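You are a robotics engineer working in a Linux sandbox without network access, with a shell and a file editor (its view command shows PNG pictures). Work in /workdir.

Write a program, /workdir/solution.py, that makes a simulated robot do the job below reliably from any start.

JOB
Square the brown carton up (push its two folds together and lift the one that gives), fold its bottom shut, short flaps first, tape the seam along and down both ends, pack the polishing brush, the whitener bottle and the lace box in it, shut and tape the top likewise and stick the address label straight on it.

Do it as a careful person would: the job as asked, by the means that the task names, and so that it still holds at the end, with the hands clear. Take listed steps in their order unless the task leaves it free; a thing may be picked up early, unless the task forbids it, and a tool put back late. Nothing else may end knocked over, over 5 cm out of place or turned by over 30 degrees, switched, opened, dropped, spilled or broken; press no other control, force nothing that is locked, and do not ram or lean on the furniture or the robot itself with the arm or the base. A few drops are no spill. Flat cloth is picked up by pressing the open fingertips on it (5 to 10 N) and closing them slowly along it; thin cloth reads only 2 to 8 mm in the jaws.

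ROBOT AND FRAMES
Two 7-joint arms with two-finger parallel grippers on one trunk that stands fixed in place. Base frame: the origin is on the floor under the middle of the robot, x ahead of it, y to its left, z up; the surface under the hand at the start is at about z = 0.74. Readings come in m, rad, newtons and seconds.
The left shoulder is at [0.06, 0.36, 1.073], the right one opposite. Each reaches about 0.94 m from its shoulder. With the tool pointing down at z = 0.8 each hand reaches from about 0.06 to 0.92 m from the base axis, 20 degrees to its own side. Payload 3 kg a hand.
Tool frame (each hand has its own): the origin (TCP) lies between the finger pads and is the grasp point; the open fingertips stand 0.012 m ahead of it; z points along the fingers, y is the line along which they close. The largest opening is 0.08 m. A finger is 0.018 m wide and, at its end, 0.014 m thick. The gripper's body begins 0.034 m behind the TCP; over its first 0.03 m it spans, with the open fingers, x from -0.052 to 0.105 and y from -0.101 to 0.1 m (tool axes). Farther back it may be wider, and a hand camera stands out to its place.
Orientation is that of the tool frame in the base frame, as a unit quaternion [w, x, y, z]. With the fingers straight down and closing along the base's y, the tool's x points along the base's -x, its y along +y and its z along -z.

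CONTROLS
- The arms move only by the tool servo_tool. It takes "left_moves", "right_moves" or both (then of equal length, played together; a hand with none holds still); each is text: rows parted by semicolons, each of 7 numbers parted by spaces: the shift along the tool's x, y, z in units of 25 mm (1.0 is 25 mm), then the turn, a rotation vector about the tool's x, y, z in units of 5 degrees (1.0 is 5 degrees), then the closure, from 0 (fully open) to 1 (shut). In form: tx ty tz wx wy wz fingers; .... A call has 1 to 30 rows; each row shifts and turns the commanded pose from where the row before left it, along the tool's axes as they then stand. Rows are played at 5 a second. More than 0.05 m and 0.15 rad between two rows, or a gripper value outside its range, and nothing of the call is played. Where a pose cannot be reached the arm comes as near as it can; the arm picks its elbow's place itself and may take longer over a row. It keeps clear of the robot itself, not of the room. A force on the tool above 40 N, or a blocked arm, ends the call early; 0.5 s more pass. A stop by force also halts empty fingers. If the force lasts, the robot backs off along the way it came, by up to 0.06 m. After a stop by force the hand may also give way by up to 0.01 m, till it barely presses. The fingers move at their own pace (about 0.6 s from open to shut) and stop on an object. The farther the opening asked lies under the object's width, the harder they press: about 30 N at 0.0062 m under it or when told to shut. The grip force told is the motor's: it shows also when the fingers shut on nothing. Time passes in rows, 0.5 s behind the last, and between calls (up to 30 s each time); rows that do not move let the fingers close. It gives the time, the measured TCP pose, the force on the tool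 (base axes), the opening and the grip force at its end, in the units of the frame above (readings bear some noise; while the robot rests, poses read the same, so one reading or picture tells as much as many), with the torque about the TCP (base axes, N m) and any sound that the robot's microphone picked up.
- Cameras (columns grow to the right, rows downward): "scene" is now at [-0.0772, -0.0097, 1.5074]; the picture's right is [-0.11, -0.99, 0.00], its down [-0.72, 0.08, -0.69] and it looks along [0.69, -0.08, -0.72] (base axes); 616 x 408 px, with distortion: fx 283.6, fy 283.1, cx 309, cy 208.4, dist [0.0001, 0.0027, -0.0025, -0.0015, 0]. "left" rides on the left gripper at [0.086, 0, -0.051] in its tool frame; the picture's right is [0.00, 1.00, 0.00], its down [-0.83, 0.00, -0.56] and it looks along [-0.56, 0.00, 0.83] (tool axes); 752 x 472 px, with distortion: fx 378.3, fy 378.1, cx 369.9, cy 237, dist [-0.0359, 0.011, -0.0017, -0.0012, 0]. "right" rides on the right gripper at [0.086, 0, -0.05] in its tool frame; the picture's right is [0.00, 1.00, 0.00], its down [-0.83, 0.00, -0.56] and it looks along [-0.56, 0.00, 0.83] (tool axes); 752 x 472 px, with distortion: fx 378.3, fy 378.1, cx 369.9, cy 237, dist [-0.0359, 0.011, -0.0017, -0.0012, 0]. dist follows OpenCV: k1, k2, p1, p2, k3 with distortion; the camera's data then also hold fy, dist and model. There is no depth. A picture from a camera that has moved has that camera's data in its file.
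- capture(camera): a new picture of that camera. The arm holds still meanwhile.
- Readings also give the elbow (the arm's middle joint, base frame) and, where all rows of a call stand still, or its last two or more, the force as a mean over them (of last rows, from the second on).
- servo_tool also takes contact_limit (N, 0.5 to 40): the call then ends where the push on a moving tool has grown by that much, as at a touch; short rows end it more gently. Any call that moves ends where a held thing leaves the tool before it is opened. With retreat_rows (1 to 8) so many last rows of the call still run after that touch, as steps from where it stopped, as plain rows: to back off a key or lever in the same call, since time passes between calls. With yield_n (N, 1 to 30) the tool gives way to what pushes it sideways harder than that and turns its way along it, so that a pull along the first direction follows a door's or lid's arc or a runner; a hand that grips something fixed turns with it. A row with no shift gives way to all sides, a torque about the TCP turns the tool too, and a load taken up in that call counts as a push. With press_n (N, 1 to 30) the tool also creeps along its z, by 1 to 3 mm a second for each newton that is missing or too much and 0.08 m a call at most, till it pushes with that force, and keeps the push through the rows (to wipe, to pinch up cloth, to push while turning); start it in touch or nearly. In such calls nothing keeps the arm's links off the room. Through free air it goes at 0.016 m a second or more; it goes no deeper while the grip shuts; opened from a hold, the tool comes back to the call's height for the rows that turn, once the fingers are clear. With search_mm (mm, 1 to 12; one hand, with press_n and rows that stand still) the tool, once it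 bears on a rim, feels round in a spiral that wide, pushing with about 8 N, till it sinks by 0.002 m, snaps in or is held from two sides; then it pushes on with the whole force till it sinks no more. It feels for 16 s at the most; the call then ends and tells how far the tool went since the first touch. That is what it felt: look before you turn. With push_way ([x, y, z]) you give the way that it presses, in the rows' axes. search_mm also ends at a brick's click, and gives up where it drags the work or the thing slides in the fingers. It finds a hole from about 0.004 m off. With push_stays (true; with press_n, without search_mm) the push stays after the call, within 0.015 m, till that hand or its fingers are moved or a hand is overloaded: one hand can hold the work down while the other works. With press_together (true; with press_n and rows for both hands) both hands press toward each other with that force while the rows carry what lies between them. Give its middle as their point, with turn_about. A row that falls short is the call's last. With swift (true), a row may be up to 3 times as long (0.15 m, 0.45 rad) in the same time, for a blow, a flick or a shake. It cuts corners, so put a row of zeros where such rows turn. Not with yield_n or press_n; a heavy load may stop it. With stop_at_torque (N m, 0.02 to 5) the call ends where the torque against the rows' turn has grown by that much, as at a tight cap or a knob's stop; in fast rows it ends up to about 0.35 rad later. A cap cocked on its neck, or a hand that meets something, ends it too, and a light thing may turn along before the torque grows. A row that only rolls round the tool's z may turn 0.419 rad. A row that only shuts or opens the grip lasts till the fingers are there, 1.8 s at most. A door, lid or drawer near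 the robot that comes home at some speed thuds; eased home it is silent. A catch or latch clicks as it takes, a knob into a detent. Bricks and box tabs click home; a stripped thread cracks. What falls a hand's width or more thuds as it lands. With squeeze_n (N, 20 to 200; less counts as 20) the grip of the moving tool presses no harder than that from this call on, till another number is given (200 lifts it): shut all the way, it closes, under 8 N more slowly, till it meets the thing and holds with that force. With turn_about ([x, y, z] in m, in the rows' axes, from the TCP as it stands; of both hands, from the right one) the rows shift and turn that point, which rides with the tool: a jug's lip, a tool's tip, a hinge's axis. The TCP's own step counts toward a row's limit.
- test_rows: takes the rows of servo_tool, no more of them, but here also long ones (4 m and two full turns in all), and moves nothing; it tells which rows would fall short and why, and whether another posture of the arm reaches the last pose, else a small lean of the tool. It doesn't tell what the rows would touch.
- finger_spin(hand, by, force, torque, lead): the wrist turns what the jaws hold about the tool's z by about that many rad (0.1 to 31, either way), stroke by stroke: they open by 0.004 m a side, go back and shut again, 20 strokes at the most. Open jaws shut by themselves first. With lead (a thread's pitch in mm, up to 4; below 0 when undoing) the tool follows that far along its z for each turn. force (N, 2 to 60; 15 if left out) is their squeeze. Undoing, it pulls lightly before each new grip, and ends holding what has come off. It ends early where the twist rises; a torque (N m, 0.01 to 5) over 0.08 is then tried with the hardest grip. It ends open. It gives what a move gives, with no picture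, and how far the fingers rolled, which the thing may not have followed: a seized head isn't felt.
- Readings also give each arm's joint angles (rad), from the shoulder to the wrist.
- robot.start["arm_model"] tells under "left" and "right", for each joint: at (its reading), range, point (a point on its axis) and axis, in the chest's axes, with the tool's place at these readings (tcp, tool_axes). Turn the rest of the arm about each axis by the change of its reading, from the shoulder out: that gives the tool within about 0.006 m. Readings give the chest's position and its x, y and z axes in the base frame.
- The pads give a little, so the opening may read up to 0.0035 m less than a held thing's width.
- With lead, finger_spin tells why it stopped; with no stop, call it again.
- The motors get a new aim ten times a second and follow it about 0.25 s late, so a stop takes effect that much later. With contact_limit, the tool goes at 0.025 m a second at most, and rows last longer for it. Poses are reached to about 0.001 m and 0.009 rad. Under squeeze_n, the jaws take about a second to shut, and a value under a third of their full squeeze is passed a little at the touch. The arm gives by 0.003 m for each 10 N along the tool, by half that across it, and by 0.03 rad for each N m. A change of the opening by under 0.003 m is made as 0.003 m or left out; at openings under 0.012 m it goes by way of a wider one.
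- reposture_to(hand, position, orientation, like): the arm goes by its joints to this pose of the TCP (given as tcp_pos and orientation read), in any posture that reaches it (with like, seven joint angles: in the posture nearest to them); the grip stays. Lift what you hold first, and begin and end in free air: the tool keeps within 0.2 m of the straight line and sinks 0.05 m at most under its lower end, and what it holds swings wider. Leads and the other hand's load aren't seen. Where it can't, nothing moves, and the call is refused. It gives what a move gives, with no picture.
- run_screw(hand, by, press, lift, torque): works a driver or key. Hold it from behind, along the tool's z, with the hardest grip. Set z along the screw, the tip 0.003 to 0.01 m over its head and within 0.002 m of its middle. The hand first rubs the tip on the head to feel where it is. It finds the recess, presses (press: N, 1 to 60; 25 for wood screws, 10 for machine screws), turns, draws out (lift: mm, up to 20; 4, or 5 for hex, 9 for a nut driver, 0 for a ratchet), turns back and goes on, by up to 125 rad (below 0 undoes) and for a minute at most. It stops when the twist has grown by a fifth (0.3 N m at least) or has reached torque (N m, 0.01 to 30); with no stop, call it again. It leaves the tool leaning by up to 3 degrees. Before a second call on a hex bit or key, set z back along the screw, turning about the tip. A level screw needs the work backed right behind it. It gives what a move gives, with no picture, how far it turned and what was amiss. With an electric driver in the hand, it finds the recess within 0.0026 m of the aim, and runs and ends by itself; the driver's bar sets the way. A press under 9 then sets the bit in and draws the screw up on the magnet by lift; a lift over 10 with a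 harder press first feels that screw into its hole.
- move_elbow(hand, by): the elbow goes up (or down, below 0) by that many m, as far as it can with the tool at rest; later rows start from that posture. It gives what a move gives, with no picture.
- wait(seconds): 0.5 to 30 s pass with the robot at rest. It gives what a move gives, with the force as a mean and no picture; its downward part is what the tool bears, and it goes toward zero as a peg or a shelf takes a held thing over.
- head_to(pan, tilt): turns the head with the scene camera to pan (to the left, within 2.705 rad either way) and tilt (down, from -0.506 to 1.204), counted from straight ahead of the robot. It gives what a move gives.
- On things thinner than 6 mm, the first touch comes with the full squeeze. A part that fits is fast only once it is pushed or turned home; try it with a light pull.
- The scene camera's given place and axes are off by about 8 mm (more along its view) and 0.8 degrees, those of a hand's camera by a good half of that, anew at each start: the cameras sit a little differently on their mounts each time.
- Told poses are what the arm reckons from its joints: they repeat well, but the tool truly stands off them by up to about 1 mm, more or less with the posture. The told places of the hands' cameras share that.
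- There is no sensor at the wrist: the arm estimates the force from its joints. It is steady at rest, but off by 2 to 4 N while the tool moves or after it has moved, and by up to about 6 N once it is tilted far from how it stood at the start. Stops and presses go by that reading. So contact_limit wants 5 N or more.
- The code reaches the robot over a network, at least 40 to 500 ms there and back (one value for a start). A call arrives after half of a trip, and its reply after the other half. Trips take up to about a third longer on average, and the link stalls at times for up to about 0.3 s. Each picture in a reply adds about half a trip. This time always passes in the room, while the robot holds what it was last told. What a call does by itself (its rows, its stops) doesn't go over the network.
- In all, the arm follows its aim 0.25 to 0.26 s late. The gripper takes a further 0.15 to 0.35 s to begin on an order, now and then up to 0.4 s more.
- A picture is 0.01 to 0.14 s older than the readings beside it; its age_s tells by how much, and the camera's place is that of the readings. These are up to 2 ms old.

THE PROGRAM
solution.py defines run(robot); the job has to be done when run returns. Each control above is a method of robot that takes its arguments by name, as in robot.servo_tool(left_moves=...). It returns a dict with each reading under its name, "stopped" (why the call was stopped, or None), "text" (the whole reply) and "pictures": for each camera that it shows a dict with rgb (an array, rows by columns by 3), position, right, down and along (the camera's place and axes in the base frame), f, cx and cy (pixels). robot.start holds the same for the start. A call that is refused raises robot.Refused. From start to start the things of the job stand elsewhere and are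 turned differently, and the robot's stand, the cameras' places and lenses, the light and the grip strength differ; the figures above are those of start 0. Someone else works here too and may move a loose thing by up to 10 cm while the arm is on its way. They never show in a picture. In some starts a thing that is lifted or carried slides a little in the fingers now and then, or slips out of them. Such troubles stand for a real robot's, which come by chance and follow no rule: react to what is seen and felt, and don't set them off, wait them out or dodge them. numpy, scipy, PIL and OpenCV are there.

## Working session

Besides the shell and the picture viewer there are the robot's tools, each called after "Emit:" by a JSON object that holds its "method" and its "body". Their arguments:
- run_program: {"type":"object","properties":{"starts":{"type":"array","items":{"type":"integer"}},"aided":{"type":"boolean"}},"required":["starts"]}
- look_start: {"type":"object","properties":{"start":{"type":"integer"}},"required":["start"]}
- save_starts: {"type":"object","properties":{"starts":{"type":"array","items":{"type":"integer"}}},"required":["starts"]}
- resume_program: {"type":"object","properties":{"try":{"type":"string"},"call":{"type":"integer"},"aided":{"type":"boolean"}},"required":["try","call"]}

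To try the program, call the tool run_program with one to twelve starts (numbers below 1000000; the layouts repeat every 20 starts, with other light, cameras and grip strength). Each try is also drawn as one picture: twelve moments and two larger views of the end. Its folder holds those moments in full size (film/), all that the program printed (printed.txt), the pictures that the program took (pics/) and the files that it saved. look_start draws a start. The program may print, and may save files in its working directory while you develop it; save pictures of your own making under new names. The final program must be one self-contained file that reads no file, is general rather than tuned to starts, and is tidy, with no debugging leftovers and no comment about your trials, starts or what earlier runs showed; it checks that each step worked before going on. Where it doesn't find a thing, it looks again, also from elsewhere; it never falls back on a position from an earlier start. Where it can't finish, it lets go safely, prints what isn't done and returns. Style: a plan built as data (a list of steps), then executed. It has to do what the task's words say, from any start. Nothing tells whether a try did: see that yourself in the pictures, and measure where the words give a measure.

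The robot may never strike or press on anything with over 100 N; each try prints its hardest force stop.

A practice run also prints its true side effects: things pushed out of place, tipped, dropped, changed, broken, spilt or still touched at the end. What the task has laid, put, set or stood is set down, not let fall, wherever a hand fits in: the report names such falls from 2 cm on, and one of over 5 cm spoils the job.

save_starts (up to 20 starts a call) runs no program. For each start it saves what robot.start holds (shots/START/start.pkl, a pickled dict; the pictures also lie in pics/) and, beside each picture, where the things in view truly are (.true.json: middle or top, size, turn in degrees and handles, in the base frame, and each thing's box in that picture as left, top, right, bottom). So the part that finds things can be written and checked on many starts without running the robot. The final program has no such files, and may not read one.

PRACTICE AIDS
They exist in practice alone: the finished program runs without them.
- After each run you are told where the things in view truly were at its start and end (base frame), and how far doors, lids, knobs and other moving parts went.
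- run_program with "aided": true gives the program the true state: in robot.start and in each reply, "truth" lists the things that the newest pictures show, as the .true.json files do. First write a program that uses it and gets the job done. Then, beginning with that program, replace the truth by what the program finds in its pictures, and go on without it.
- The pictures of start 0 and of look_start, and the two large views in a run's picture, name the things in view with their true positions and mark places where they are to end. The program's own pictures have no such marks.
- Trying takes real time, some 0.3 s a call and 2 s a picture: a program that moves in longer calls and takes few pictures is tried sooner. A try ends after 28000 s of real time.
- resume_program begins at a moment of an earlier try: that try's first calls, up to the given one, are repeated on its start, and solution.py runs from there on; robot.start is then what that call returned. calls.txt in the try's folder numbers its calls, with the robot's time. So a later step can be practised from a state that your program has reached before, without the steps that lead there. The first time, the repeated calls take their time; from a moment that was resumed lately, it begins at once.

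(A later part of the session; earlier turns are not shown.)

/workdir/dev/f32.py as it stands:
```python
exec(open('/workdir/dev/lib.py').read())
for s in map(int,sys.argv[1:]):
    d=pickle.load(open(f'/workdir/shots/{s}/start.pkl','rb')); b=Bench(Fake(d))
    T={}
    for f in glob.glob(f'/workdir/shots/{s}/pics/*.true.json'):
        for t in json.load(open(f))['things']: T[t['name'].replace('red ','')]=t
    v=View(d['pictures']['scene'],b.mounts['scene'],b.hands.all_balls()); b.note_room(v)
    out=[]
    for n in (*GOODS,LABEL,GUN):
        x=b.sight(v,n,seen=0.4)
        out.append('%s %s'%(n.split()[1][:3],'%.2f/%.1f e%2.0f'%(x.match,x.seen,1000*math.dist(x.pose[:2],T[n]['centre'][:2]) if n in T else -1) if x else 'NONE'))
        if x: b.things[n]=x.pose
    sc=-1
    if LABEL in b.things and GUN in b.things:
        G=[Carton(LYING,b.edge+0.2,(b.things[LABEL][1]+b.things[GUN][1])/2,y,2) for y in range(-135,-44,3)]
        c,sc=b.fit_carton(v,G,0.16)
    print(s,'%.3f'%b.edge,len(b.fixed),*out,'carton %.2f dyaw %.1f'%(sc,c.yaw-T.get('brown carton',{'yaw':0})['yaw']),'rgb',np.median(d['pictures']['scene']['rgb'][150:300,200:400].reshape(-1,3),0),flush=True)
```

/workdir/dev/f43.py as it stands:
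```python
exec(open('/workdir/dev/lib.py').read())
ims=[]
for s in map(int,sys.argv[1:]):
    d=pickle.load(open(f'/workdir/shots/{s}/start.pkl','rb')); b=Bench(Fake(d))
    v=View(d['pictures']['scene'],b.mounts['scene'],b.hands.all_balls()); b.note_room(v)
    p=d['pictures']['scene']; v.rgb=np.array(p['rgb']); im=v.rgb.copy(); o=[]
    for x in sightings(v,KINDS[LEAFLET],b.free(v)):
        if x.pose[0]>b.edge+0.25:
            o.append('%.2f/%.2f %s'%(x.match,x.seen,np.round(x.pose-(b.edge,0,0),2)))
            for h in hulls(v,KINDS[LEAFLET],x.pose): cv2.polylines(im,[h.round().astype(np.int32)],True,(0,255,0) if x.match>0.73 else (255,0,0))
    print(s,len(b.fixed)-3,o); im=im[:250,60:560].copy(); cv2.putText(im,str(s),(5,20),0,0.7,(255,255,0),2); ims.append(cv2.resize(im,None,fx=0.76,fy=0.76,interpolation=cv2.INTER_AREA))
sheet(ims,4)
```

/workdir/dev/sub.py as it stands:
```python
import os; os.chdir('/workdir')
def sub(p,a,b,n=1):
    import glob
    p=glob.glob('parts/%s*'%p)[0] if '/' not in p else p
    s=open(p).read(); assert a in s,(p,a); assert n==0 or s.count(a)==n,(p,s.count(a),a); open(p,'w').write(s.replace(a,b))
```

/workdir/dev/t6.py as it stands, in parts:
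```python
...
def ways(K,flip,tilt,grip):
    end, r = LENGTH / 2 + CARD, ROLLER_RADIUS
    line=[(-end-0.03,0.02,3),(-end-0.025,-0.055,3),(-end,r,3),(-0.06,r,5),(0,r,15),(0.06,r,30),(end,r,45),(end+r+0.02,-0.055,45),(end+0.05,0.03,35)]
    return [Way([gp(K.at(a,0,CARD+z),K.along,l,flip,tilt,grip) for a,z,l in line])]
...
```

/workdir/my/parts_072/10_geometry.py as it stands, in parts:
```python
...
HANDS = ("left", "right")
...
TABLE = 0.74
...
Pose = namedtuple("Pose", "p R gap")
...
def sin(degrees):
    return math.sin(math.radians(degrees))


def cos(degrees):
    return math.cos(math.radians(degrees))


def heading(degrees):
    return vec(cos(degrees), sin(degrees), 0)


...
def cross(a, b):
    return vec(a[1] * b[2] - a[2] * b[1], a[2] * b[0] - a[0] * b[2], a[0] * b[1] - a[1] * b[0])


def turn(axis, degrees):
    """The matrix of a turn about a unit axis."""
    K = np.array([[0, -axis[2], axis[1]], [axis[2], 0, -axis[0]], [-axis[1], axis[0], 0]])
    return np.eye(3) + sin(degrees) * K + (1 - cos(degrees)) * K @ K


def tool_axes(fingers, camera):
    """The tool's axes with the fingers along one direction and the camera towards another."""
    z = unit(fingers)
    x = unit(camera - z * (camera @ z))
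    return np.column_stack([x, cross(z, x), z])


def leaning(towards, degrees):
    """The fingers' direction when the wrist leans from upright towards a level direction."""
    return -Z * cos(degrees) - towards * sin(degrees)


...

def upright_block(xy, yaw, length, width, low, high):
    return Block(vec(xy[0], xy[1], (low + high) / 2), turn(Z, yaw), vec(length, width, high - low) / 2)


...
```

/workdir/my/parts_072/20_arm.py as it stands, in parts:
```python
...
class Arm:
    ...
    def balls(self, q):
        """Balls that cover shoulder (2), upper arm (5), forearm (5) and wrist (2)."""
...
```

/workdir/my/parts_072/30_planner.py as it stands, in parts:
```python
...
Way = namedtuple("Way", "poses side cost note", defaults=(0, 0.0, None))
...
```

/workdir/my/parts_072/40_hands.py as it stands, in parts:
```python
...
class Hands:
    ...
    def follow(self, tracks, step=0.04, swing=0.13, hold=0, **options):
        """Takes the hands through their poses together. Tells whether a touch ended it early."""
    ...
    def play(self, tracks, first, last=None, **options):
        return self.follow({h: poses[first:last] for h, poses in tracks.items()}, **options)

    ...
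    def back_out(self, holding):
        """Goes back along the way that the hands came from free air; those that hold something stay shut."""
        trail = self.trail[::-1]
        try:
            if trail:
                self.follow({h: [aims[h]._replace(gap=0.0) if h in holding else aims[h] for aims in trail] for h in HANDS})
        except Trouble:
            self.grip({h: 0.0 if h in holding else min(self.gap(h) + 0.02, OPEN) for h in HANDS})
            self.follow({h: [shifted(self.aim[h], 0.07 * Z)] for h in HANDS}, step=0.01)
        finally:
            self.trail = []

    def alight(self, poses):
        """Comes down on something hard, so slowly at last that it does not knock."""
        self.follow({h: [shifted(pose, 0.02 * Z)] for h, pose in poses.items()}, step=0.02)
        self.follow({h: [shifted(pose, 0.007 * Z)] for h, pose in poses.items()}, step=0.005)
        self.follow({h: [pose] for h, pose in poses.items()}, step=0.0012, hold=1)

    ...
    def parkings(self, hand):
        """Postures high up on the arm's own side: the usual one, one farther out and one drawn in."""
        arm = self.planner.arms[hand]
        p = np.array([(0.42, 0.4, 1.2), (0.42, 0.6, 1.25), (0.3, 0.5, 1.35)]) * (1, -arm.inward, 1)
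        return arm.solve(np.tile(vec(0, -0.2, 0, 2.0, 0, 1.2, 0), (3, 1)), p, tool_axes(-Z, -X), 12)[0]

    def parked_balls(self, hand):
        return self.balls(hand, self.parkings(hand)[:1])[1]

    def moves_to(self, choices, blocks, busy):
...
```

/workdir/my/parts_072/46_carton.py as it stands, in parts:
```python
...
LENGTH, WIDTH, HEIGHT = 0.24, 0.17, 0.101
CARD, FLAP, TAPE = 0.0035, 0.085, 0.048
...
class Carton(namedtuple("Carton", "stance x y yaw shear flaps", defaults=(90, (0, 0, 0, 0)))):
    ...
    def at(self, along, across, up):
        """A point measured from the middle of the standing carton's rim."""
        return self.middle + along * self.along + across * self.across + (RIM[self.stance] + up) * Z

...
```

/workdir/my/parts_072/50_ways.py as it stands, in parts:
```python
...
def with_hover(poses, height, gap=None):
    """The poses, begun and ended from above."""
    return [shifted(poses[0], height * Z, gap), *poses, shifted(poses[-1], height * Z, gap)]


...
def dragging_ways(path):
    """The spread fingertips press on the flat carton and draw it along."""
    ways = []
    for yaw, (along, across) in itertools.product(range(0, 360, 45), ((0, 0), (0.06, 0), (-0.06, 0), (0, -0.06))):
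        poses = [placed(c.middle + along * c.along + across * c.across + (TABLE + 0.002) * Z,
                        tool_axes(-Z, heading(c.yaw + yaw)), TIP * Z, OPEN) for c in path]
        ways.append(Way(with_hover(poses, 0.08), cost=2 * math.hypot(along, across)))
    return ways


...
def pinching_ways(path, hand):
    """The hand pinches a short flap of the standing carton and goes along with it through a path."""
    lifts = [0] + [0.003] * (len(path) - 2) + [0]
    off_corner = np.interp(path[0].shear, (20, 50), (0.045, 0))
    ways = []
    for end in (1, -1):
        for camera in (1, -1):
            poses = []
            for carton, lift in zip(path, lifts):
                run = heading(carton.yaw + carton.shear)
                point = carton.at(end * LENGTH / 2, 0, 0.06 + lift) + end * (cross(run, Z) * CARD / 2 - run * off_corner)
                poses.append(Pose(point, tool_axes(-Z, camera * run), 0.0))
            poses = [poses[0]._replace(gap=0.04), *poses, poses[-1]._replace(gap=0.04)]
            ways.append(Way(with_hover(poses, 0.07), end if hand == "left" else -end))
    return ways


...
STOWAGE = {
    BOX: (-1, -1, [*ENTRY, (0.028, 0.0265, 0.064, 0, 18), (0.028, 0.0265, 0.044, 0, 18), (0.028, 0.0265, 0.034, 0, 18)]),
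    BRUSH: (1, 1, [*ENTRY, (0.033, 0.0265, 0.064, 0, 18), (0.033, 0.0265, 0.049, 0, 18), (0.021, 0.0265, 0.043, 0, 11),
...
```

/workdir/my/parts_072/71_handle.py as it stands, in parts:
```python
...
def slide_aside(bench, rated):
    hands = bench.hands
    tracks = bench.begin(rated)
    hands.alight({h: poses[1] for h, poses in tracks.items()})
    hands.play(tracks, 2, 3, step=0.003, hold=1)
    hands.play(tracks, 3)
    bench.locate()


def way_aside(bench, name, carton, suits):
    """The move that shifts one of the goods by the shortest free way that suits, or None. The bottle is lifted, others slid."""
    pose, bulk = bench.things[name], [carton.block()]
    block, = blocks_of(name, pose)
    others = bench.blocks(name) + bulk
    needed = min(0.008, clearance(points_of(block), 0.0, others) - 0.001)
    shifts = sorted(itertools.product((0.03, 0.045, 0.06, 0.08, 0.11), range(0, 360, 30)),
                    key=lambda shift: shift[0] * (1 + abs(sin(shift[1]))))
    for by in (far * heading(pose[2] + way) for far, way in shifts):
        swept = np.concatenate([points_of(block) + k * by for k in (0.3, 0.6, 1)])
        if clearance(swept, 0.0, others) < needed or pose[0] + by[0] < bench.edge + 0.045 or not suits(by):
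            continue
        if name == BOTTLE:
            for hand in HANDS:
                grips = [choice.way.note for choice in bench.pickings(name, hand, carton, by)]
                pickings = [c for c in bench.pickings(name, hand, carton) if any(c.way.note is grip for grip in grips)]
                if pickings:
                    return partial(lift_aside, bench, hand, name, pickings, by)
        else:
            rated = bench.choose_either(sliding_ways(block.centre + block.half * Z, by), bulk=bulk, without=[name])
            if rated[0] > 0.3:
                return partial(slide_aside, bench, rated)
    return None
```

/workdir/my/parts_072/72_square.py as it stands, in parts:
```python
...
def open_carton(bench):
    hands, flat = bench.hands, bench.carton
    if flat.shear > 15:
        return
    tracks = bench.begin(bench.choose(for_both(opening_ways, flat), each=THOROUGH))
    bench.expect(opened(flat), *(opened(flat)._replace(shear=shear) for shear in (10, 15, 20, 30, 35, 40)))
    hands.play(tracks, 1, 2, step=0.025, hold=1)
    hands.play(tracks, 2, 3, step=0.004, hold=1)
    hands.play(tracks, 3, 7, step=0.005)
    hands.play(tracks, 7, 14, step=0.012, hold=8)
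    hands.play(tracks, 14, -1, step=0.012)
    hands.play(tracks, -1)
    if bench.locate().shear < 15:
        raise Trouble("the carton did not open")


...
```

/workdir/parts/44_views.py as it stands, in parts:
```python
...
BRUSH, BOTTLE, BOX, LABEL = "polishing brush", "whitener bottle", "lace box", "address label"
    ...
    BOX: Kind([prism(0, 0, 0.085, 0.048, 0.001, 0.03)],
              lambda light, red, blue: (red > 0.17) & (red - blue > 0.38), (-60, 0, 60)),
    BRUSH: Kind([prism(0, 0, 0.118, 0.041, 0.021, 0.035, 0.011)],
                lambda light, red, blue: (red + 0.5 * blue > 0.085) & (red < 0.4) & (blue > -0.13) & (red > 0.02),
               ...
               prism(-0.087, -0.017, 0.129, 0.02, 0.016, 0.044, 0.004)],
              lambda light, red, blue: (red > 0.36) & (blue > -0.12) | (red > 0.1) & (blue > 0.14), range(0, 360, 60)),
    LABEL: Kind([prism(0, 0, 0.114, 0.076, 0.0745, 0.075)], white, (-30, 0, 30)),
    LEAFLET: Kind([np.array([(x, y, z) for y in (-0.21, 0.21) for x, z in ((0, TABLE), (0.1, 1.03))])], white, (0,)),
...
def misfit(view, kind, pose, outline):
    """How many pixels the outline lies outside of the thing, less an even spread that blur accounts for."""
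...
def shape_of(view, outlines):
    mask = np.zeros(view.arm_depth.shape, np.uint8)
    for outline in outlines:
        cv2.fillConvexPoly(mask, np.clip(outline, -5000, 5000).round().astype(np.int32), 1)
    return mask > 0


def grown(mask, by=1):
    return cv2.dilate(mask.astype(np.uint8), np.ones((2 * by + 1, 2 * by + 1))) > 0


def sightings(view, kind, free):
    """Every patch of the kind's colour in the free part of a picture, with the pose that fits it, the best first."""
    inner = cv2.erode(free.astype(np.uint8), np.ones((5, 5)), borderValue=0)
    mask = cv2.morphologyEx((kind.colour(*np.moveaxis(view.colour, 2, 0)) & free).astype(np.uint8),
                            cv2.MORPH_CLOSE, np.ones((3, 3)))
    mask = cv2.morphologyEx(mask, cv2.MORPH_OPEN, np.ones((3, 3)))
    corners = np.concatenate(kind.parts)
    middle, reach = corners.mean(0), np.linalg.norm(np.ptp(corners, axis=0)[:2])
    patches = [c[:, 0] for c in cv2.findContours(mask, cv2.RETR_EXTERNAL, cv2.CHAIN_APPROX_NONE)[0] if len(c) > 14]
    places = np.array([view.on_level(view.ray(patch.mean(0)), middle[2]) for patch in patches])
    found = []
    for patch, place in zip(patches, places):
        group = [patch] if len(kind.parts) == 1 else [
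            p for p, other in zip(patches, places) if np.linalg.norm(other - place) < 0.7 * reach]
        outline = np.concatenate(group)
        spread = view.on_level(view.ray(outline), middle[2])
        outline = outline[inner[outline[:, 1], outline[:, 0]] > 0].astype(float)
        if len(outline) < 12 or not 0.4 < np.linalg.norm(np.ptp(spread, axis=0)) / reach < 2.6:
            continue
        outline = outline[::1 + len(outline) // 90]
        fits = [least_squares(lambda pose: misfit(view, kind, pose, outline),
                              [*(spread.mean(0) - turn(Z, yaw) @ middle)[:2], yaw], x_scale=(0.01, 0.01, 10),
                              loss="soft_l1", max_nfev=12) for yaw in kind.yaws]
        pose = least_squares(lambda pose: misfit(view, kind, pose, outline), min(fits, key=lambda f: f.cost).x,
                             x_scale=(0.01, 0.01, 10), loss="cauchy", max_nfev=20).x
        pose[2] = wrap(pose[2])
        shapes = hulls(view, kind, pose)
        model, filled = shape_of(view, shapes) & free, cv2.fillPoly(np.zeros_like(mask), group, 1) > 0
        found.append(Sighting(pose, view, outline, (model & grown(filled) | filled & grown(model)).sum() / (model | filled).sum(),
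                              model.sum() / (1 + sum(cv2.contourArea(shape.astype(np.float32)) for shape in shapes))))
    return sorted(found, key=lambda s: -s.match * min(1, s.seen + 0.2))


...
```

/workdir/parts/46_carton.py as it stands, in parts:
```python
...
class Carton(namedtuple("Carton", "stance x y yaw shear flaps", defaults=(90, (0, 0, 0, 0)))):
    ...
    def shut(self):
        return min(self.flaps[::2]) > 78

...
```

View /workdir/my/m.png

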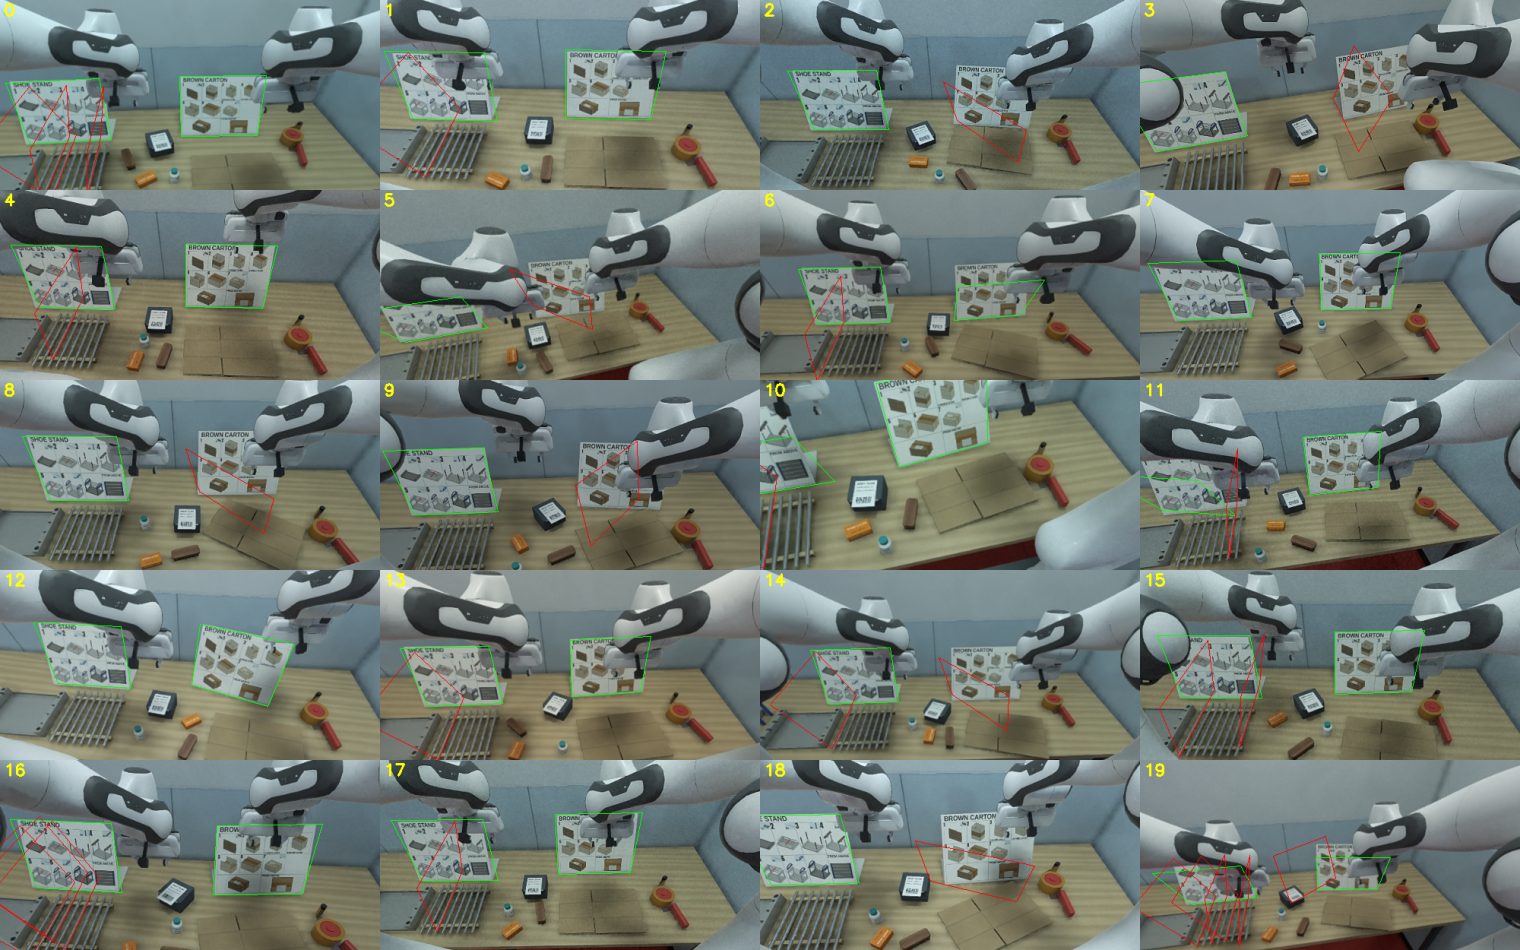

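```bash
cd /workdir && python3 dev/f32.py $(seq 100 119) > my/f32_before.txt; python3 - <<'EOF'
exec(open('/workdir/dev/sub.py').read())
sub('44','''        group = [patch] if len(kind.parts) == 1 else [
            p for p, other in zip(patches, places) if np.linalg.norm(other - place) < 0.7 * reach]
''','''        if len(kind.parts) == 1:
            group = outlines_of(shape_of(view, [cv2.convexHull(patch)]))
        else:
            group = [p for p, other in zip(patches, places) if np.linalg.norm(other - place) < 0.7 * reach]
''')
sub('44','''    patches = [c[:, 0] for c in cv2.findContours(mask, cv2.RETR_EXTERNAL, cv2.CHAIN_APPROX_NONE)[0] if len(c) > 14]
''','''    patches = [outline for outline in outlines_of(mask) if len(outline) > 14]
''')
sub('44','''def grown(mask''','''def outlines_of(mask):
    return [c[:, 0] for c in cv2.findContours(mask.astype(np.uint8), cv2.RETR_EXTERNAL, cv2.CHAIN_APPROX_NONE)[0]]


def grown(mask''')
sub('44','''cv2.fillPoly(np.zeros_like(mask), group, 1) > 0
''','''(cv2.fillPoly(np.zeros_like(mask), group, 1) > 0) & free
''')
EOF
python3 dev/f43.py $(seq 0 19) $(seq 100 119) | cut -c1-110 | awk '$2!=2'; python3 dev/f32.py $(seq 100 119) > my/f32_after.txt; cut -c1-125 my/f32_before.txt | head -8;  cut -c1-125 my/f32_after.txt
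```

```text
3 1 ['0.92/0.57 [   0.45   -0.41 -177.32]', '0.95/0.31 [0.44 0.44 1.06]']
5 1 ['0.84/0.72 [   0.42    0.47 -179.44]', '1.00/0.30 [ 0.42 -0.21 -5.5 ]']
10 1 ['0.92/0.60 [  0.43   0.48 179.67]', '0.98/0.33 [ 0.48 -0.19  7.28]', '0.14/0.19 [ 0.35  0.62 91.01]', '0
11 0 ['0.92/0.44 [  0.44   0.47 179.51]', '0.51/0.57 [  0.3    0.33 -90.28]', '0.00/0.00 [   0.98   -0.49 -117
19 0 ['0.69/0.48 [  0.26   0.36 -88.45]', '0.90/0.30 [   0.45    0.5  -179.87]', '0.87/0.32 [  0.44  -0.33 169
100 1 ['0.90/0.66 [  0.42   0.49 178.93]', '0.98/0.42 [ 0.4  -0.27 -4.5 ]']
101 1 ['1.00/0.37 [ 0.47 -0.15  0.12]', '0.69/0.37 [   0.43    0.63 -179.22]']
106 1 ['0.89/0.42 [   0.44    0.49 -178.69]', '0.99/0.22 [ 0.46 -0.3   3.3 ]', '0.05/0.83 [ 0.29  0.53 91.34]'
119 1 ['0.92/0.46 [   0.42    0.46 -179.53]', '0.96/0.27 [ 0.4  -0.33 -8.1 ]', '0.29/0.77 [  0.27   0.4  -88.6
100 0.384 4 box 0.99/1.1 e13 bru 0.99/1.1 e13 bot 1.00/1.3 e13 lab 1.00/1.0 e14 gun 0.96/1.1 e-1 carton 0.85 dyaw 2.2 rgb [89
101 0.288 4 box 0.99/1.1 e 1 bru 0.99/1.1 e 1 bot 1.00/1.2 e 1 lab 1.00/1.1 e 3 gun 0.98/1.1 e-1 carton 0.89 dyaw 0.2 rgb [10
102 0.240 5 box 1.00/1.1 e11 bru 1.00/1.1 e 5 bot 1.00/1.2 e 6 lab 1.00/1.1 e15 gun 1.00/1.1 e-1 carton 0.91 dyaw 0.7 rgb [10
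103 0.236 4 box 1.00/1.1 e 5 bru 1.00/1.1 e 5 bot 1.00/1.2 e 5 lab 1.00/1.1 e 8 gun 0.99/0.9 e 8 carton 0.90 dyaw -0.4 rgb [1
104 0.224 5 box 0.99/1.0 e20 bru 0.99/1.1 e20 bot 1.00/1.2 e22 lab 1.00/1.1 e23 gun 0.98/1.0 e-1 carton 0.87 dyaw 0.3 rgb [11
105 0.288 5 box 0.98/1.1 e 3 bru 1.00/1.1 e 2 bot 1.00/1.2 e 2 lab 1.00/1.1 e 0 gun 0.98/1.1 e-1 carton 0.88 dyaw 0.8 rgb [10
106 0.404 4 box 1.00/1.1 e18 bru 1.00/1.1 e22 bot 1.00/1.2 e23 lab 0.96/1.1 e33 gun 0.98/1.0 e-1 carton 0.84 dyaw 1.1 rgb [13
107 0.308 5 box 0.99/1.1 e25 bru 1.00/1.1 e29 bot 1.00/1.3 e31 lab 1.00/1.1 e35 gun 0.98/1.1 e-1 carton 0.89 dyaw -66.4 rgb [
100 0.384 4 box 0.99/1.1 e13 bru 1.00/1.1 e13 bot 1.00/1.3 e13 lab 0.99/1.1 e14 gun 0.96/1.1 e-1 carton 0.85 dyaw 2.0 rgb [89
101 0.288 4 box 0.99/1.1 e 1 bru 0.99/1.1 e 1 bot 1.00/1.2 e 1 lab 1.00/1.1 e 3 gun 0.98/1.1 e-1 carton 0.89 dyaw 0.2 rgb [10
102 0.240 5 box 1.00/1.1 e11 bru 1.00/1.1 e 5 bot 1.00/1.2 e 6 lab 1.00/1.1 e14 gun 1.00/1.1 e-1 carton 0.91 dyaw 0.7 rgb [10
103 0.236 5 box 1.00/1.1 e 5 bru 1.00/1.1 e 5 bot 1.00/1.2 e 5 lab 1.00/1.1 e 8 gun 0.99/0.9 e 8 carton 0.90 dyaw -0.5 rgb [1
104 0.224 5 box 0.99/1.1 e20 bru 1.00/1.1 e21 bot 1.00/1.2 e22 lab 1.00/1.1 e23 gun 0.98/1.0 e-1 carton 0.87 dyaw 0.3 rgb [11
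105 0.288 5 box 0.98/1.1 e 3 bru 1.00/1.1 e 1 bot 1.00/1.2 e 2 lab 1.00/1.1 e 0 gun 0.98/1.1 e-1 carton 0.88 dyaw 0.8 rgb [10
106 0.404 4 box 1.00/1.1 e18 bru 1.00/1.1 e22 bot 1.00/1.2 e23 lab 0.90/1.1 e37 gun 0.98/1.0 e-1 carton 0.84 dyaw 1.0 rgb [13
107 0.308 5 box 0.99/1.1 e25 bru 1.00/1.1 e29 bot 1.00/1.3 e31 lab 1.00/1.1 e34 gun 0.98/1.1 e-1 carton 0.89 dyaw -66.4 rgb [
108 0.236 5 box 0.99/1.1 e10 bru 1.00/1.1 e10 bot 1.00/1.2 e12 lab 0.97/1.0 e11 gun 0.98/0.7 e20 carton 0.88 dyaw -1.1 rgb [1
109 0.236 5 box 1.00/1.1 e 3 bru 1.00/1.1 e 2 bot 1.00/1.2 e 4 lab 1.00/1.0 e 4 gun 0.99/0.8 e12 carton 0.92 dyaw -73.8 rgb [
110 0.224 5 box 1.00/1.1 e14 bru 1.00/1.1 e17 bot 1.00/1.2 e14 lab 1.00/1.1 e13 gun 0.98/0.9 e21 carton 0.95 dyaw -82.1 rgb [
111 0.400 5 box 1.00/1.1 e15 bru 1.00/1.1 e17 bot 1.00/1.3 e14 lab 1.00/1.2 e21 gun 0.99/1.1 e-1 carton 0.89 dyaw 1.8 rgb [10
112 0.252 5 box 0.99/1.1 e16 bru 1.00/1.1 e15 bot 1.00/1.2 e15 lab 1.00/1.1 e16 gun 0.99/1.1 e17 carton 0.86 dyaw -0.6 rgb [9
113 0.236 5 box 1.00/1.1 e 3 bru 1.00/1.1 e 3 bot 1.00/1.2 e 1 lab 1.00/1.1 e 8 gun 0.99/1.1 e-1 carton 0.90 dyaw -85.5 rgb [
114 0.376 5 box 1.00/1.1 e13 bru 1.00/1.1 e15 bot 1.00/1.2 e12 lab 1.00/1.1 e11 gun 0.99/1.1 e-1 carton 0.89 dyaw -0.3 rgb [9
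115 0.284 5 box 1.00/1.1 e 4 bru 1.00/1.1 e 7 bot 1.00/1.2 e 5 lab 1.00/1.1 e 3 gun 0.99/1.1 e12 carton 0.86 dyaw 0.2 rgb [12
116 0.236 5 box 0.99/1.1 e 4 bru 1.00/1.1 e 5 bot 1.00/1.2 e 4 lab 1.00/1.1 e 5 gun 0.99/0.9 e-1 carton 0.89 dyaw 0.7 rgb [11
117 0.296 5 box 0.99/1.1 e 6 bru 1.00/1.1 e10 bot 1.00/1.2 e 8 lab 1.00/1.1 e12 gun 0.99/1.1 e-1 carton 0.90 dyaw 1.4 rgb [11
118 0.244 5 box 0.99/1.1 e 6 bru 0.99/1.1 e 5 bot 1.00/1.2 e 4 lab 1.00/1.1 e 6 gun 0.97/1.1 e-1 carton 0.91 dyaw -65.1 rgb [
119 0.464 4 box 0.97/1.1 e24 bru 0.98/1.1 e20 bot 1.00/1.2 e22 lab 0.98/1.1 e17 gun 1.00/1.1 e-1 carton 0.87 dyaw 2.4 rgb [10
```

```bash
cd /workdir && python3 - <<'EOF'
exec(open('/workdir/dev/sub.py').read())
sub('44','''        fits = [least_squares(lambda pose: misfit(view, kind, pose, outline),
                              [*(spread.mean(0) - turn(Z, yaw) @ middle)[:2], yaw], x_scale=(0.01, 0.01, 10),
                              loss="soft_l1", max_nfev=12) for yaw in kind.yaws]
        pose = least_squares(lambda pose: misfit(view, kind, pose, outline), min(fits, key=lambda f: f.cost).x,
                             x_scale=(0.01, 0.01, 10), loss="cauchy", max_nfev=20).x
''','''        fits = [least_squares(lambda xy: misfit(view, kind, (*xy, yaw), outline), (spread.mean(0) - turn(Z, yaw) @ middle)[:2],
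                              x_scale=0.01, loss="soft_l1", max_nfev=8) for yaw in kind.yaws]
        fit, yaw = min(zip(fits, kind.yaws), key=lambda tried: tried[0].cost)
        pose = (*fit.x, yaw)
        for loss in ("soft_l1", "cauchy"):
            pose = least_squares(lambda pose: misfit(view, kind, pose, outline), pose, x_scale=(0.01, 0.01, 10), loss=loss,
                                 max_nfev=15).x
''')
sub('44','(-60, 0, 60)),\n    BRUSH','range(-90, 90, 30)),\n    BRUSH')
sub('44','                (-60, 0, 60)),','                range(-90, 90, 30)),')
sub('44','range(0, 360, 60)),\n    LABEL','range(0, 360, 30)),\n    LABEL')
EOF
time python3 dev/f43.py $(seq 0 19) $(seq 100 119) | cut -c1-110 | awk '$2!=2'; python3 dev/f32.py $(seq 100 119) > my/f32_after2.txt; diff <(cut -c1-110 my/f32_after.txt)  <(cut -c1-110 my/f32_after2.txt) | head -20
```

```text
1,2c1,2
< 100 0.384 4 box 0.99/1.1 e13 bru 1.00/1.1 e13 bot 1.00/1.3 e13 lab 0.99/1.1 e14 gun 0.96/1.1 e-1 carton 0.85 d
< 101 0.288 4 box 0.99/1.1 e 1 bru 0.99/1.1 e 1 bot 1.00/1.2 e 1 lab 1.00/1.1 e 3 gun 0.98/1.1 e-1 carton 0.89 d
---
> 100 0.384 5 box 0.99/1.1 e13 bru 1.00/1.1 e13 bot 1.00/1.3 e13 lab 0.99/1.1 e14 gun 0.96/1.1 e-1 carton 0.85 d
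> 101 0.288 5 box 0.99/1.1 e 1 bru 0.99/1.1 e 1 bot 1.00/1.2 e 1 lab 1.00/1.1 e 3 gun 0.98/1.1 e-1 carton 0.89 d
7c7
< 106 0.404 4 box 1.00/1.1 e18 bru 1.00/1.1 e22 bot 1.00/1.2 e23 lab 0.90/1.1 e37 gun 0.98/1.0 e-1 carton 0.84 d
---
> 106 0.404 5 box 1.00/1.1 e18 bru 1.00/1.1 e22 bot 1.00/1.2 e23 lab 0.90/1.1 e37 gun 0.98/1.0 e-1 carton 0.84 d
14c14
< 113 0.236 5 box 1.00/1.1 e 3 bru 1.00/1.1 e 3 bot 1.00/1.2 e 1 lab 1.00/1.1 e 8 gun 0.99/1.1 e-1 carton 0.90 d
---
> 113 0.236 5 box 1.00/1.1 e 4 bru 1.00/1.1 e 3 bot 1.00/1.2 e 1 lab 1.00/1.1 e 8 gun 0.99/1.1 e-1 carton 0.90 d
20c20
< 119 0.464 4 box 0.97/1.1 e24 bru 0.98/1.1 e20 bot 1.00/1.2 e22 lab 0.98/1.1 e17 gun 1.00/1.1 e-1 carton 0.87 d
---
> 119 0.464 5 box 0.97/1.1 e24 bru 0.98/1.1 e20 bot 1.00/1.2 e22 lab 0.97/1.1 e18 gun 1.00/1.1 e-1 carton 0.87 d
real	0m17.446s
user	0m17.481s
sys	0m0.436s
```

```bash
cd /workdir && python3 - <<'EOF'
exec(open('/workdir/dev/sub.py').read())
# --- geometry / hands
sub('10','''def upright_block(''','''def alike(a, b):
    return math.dist(a.p, b.p) < 0.01 and np.trace(a.R.T @ b.R) > 2.99


def upright_block(''')
sub('40','''        """Goes back along the way that the hands came from free air; those that hold something stay shut."""
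        trail = self.trail[::-1]
        try:
            if trail:
                self.follow({h: [aims[h]._replace(gap=0.0) if h in holding else aims[h] for aims in trail] for h in HANDS})
''','''        """Goes back to free air along the way that the hands came, less its loops; those that hold something stay shut."""
        trail, way = self.trail, [self.aim]
        while trail:
            k = next((k for k, aims in enumerate(trail) if all(alike(aims[h], way[-1][h]) for h in HANDS)), len(trail) - 1)
            if any(trail[k][h].gap > way[-1][h].gap + 0.015 for h in HANDS):
                way += 4 * [{h: way[-1][h]._replace(gap=trail[k][h].gap) for h in HANDS}]
            trail, way = trail[:k], way + [trail[k]]
        try:
            self.follow({h: [aims[h]._replace(gap=0.0) if h in holding else aims[h] for aims in way] for h in HANDS})
''')
sub('40','[(0.42, 0.4, 1.2), (0.42, 0.6, 1.25), (0.3, 0.5, 1.35)]','[(0.4, 0.52, 1.22), (0.38, 0.66, 1.26), (0.3, 0.48, 1.35)]')
sub('40','''        return self.balls(hand, self.parkings(hand)[:1])[1]
''','''        centres, radii = self.balls(hand, self.parkings(hand)[:1])[1]
        return centres, radii + 0.015
''')
# --- ways
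sub('50','(TABLE + 0.002) * Z,','(TABLE + 0.008) * Z,')
sub('50','''    for end in (1, -1):
        for camera in (1, -1):
            poses = []
            for carton, lift in zip(path, lifts):
                run = heading(carton.yaw + carton.shear)
                point = carton.at(end * LENGTH / 2, 0, 0.06 + lift) + end * (cross(run, Z) * CARD / 2 - run * off_corner)
                poses.append(Pose(point, tool_axes(-Z, camera * run), 0.0))
            poses = [poses[0]._replace(gap=0.04), *poses, poses[-1]._replace(gap=0.04)]
            ways.append(Way(with_hover(poses, 0.07), end if hand == "left" else -end))
''','''    for end, camera, (lean, height) in itertools.product((1, -1), (1, -1), ((0, 0.06), (18, 0.072))):
        poses = []
        for carton, lift in zip(path, lifts):
            run = heading(carton.yaw + carton.shear)
            point = carton.at(end * LENGTH / 2, 0, height + lift) + end * (cross(run, Z) * CARD / 2 - run * off_corner)
            poses.append(Pose(point, tool_axes(leaning(-camera * run, lean), camera * run), 0.0))
        poses = [poses[0]._replace(gap=0.04), *poses, poses[-1]._replace(gap=0.04)]
        ways.append(Way(with_hover(poses, 0.07), end if hand == "left" else -end, 0.015 * lean))
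''')
sub('50','''(0.028, 0.0265, 0.064, 0, 18), (0.028, 0.0265, 0.044, 0, 18), (0.028, 0.0265, 0.034, 0, 18)]),''',
'''(0.028, 0.0265, 0.064, 0, 18), (0.028, 0.0265, 0.047, 0, 18), (0.02, 0.0265, 0.04, 0, 11),
                   (0.02, 0.0265, 0.0315, 0, 11)]),''')
sub('72','''    hands.play(tracks, 1, 2, step=0.025, hold=1)
    hands.play(tracks, 2, 3, step=0.004, hold=1)
    hands.play(tracks, 3, 7, step=0.005)''','''    hands.alight({h: poses[1] for h, poses in tracks.items()})
    hands.play(tracks, 2, 3, step=0.004, hold=1)
    hands.play(tracks, 3, 7, step=0.005)''')
EOF
python3 - <<'EOF'
import numpy as np
# leaning pinch: clearance of the gripper's body (0.034 behind the TCP, x from -0.052) over the flap's top at 0.085
for lean,h in((0,0.06),(18,0.067),(18,0.072),(15,0.07)):
    a=np.radians(lean); print(lean,h,'low corner',round(h+0.034*np.cos(a)-0.052*np.sin(a)-0.085,4),'tip depth',round(0.085-(h-0.012*np.cos(a)),4))
EOF
python3 dev/z.py 072:27:700 2>&1 | tail -1; sed -n 1,30p dev/z.py
```

```text
0 0.06 low corner 0.009 tip depth 0.037
18 0.067 low corner -0.0017 tip depth 0.0294
18 0.072 low corner 0.0033 tip depth 0.0244
15 0.07 low corner 0.0044 tip depth 0.0266
362_scene.png 695.2; import sys,glob,os
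from PIL import Image
# z.py RUN:START:TIME[h][:l,t,r,b] ... the picture nearest to a robot time (h: hand cameras only, s: scene only)
if os.path.exists('/workdir/my/m.png'): os.remove('/workdir/my/m.png')
ims=[]
for a in sys.argv[1:]:
    r,s,n,*box=a.split(':'); d=f'/workdir/runs/{r}_start{s}'; caps=[float(l.split()[0]) for l in open(d+'/log.txt') if l[0].isdigit() and ' capture ' in l[:18]]; T=dict(zip(sorted(int(os.path.basename(f).split('_')[0]) for f in glob.glob(d+'/pics/*.png'))[::-1],caps[::-1]))
    fs=[f for f in glob.glob(d+'/pics/*.png') if n[-1] not in 'hs' or ('scene' in f)==(n[-1]=='s')]; t=lambda f:T.get(int(os.path.basename(f).split('_')[0]),0)
    f=min(fs,key=lambda f:abs(t(f)-float(n.rstrip('hs'))))
    im=Image.open(f).convert('RGB'); print(f.split('/')[-1],t(f),end='; ')
    if 'scene' not in f: im=im.rotate(180)
    if box: im=im.crop(tuple(map(int,box[0].split(','))))
    s=min(560/im.width,370/im.height); ims.append(im.resize((int(im.width*s),int(im.height*s)),Image.LANCZOS))
W=Image.new('RGB',(560*min(2,len(ims)),370*((len(ims)+1)//2)))
for k,im in enumerate(ims): W.paste(im,(560*(k%2),370*(k//2)))
W.save('/workdir/my/m.png')
```

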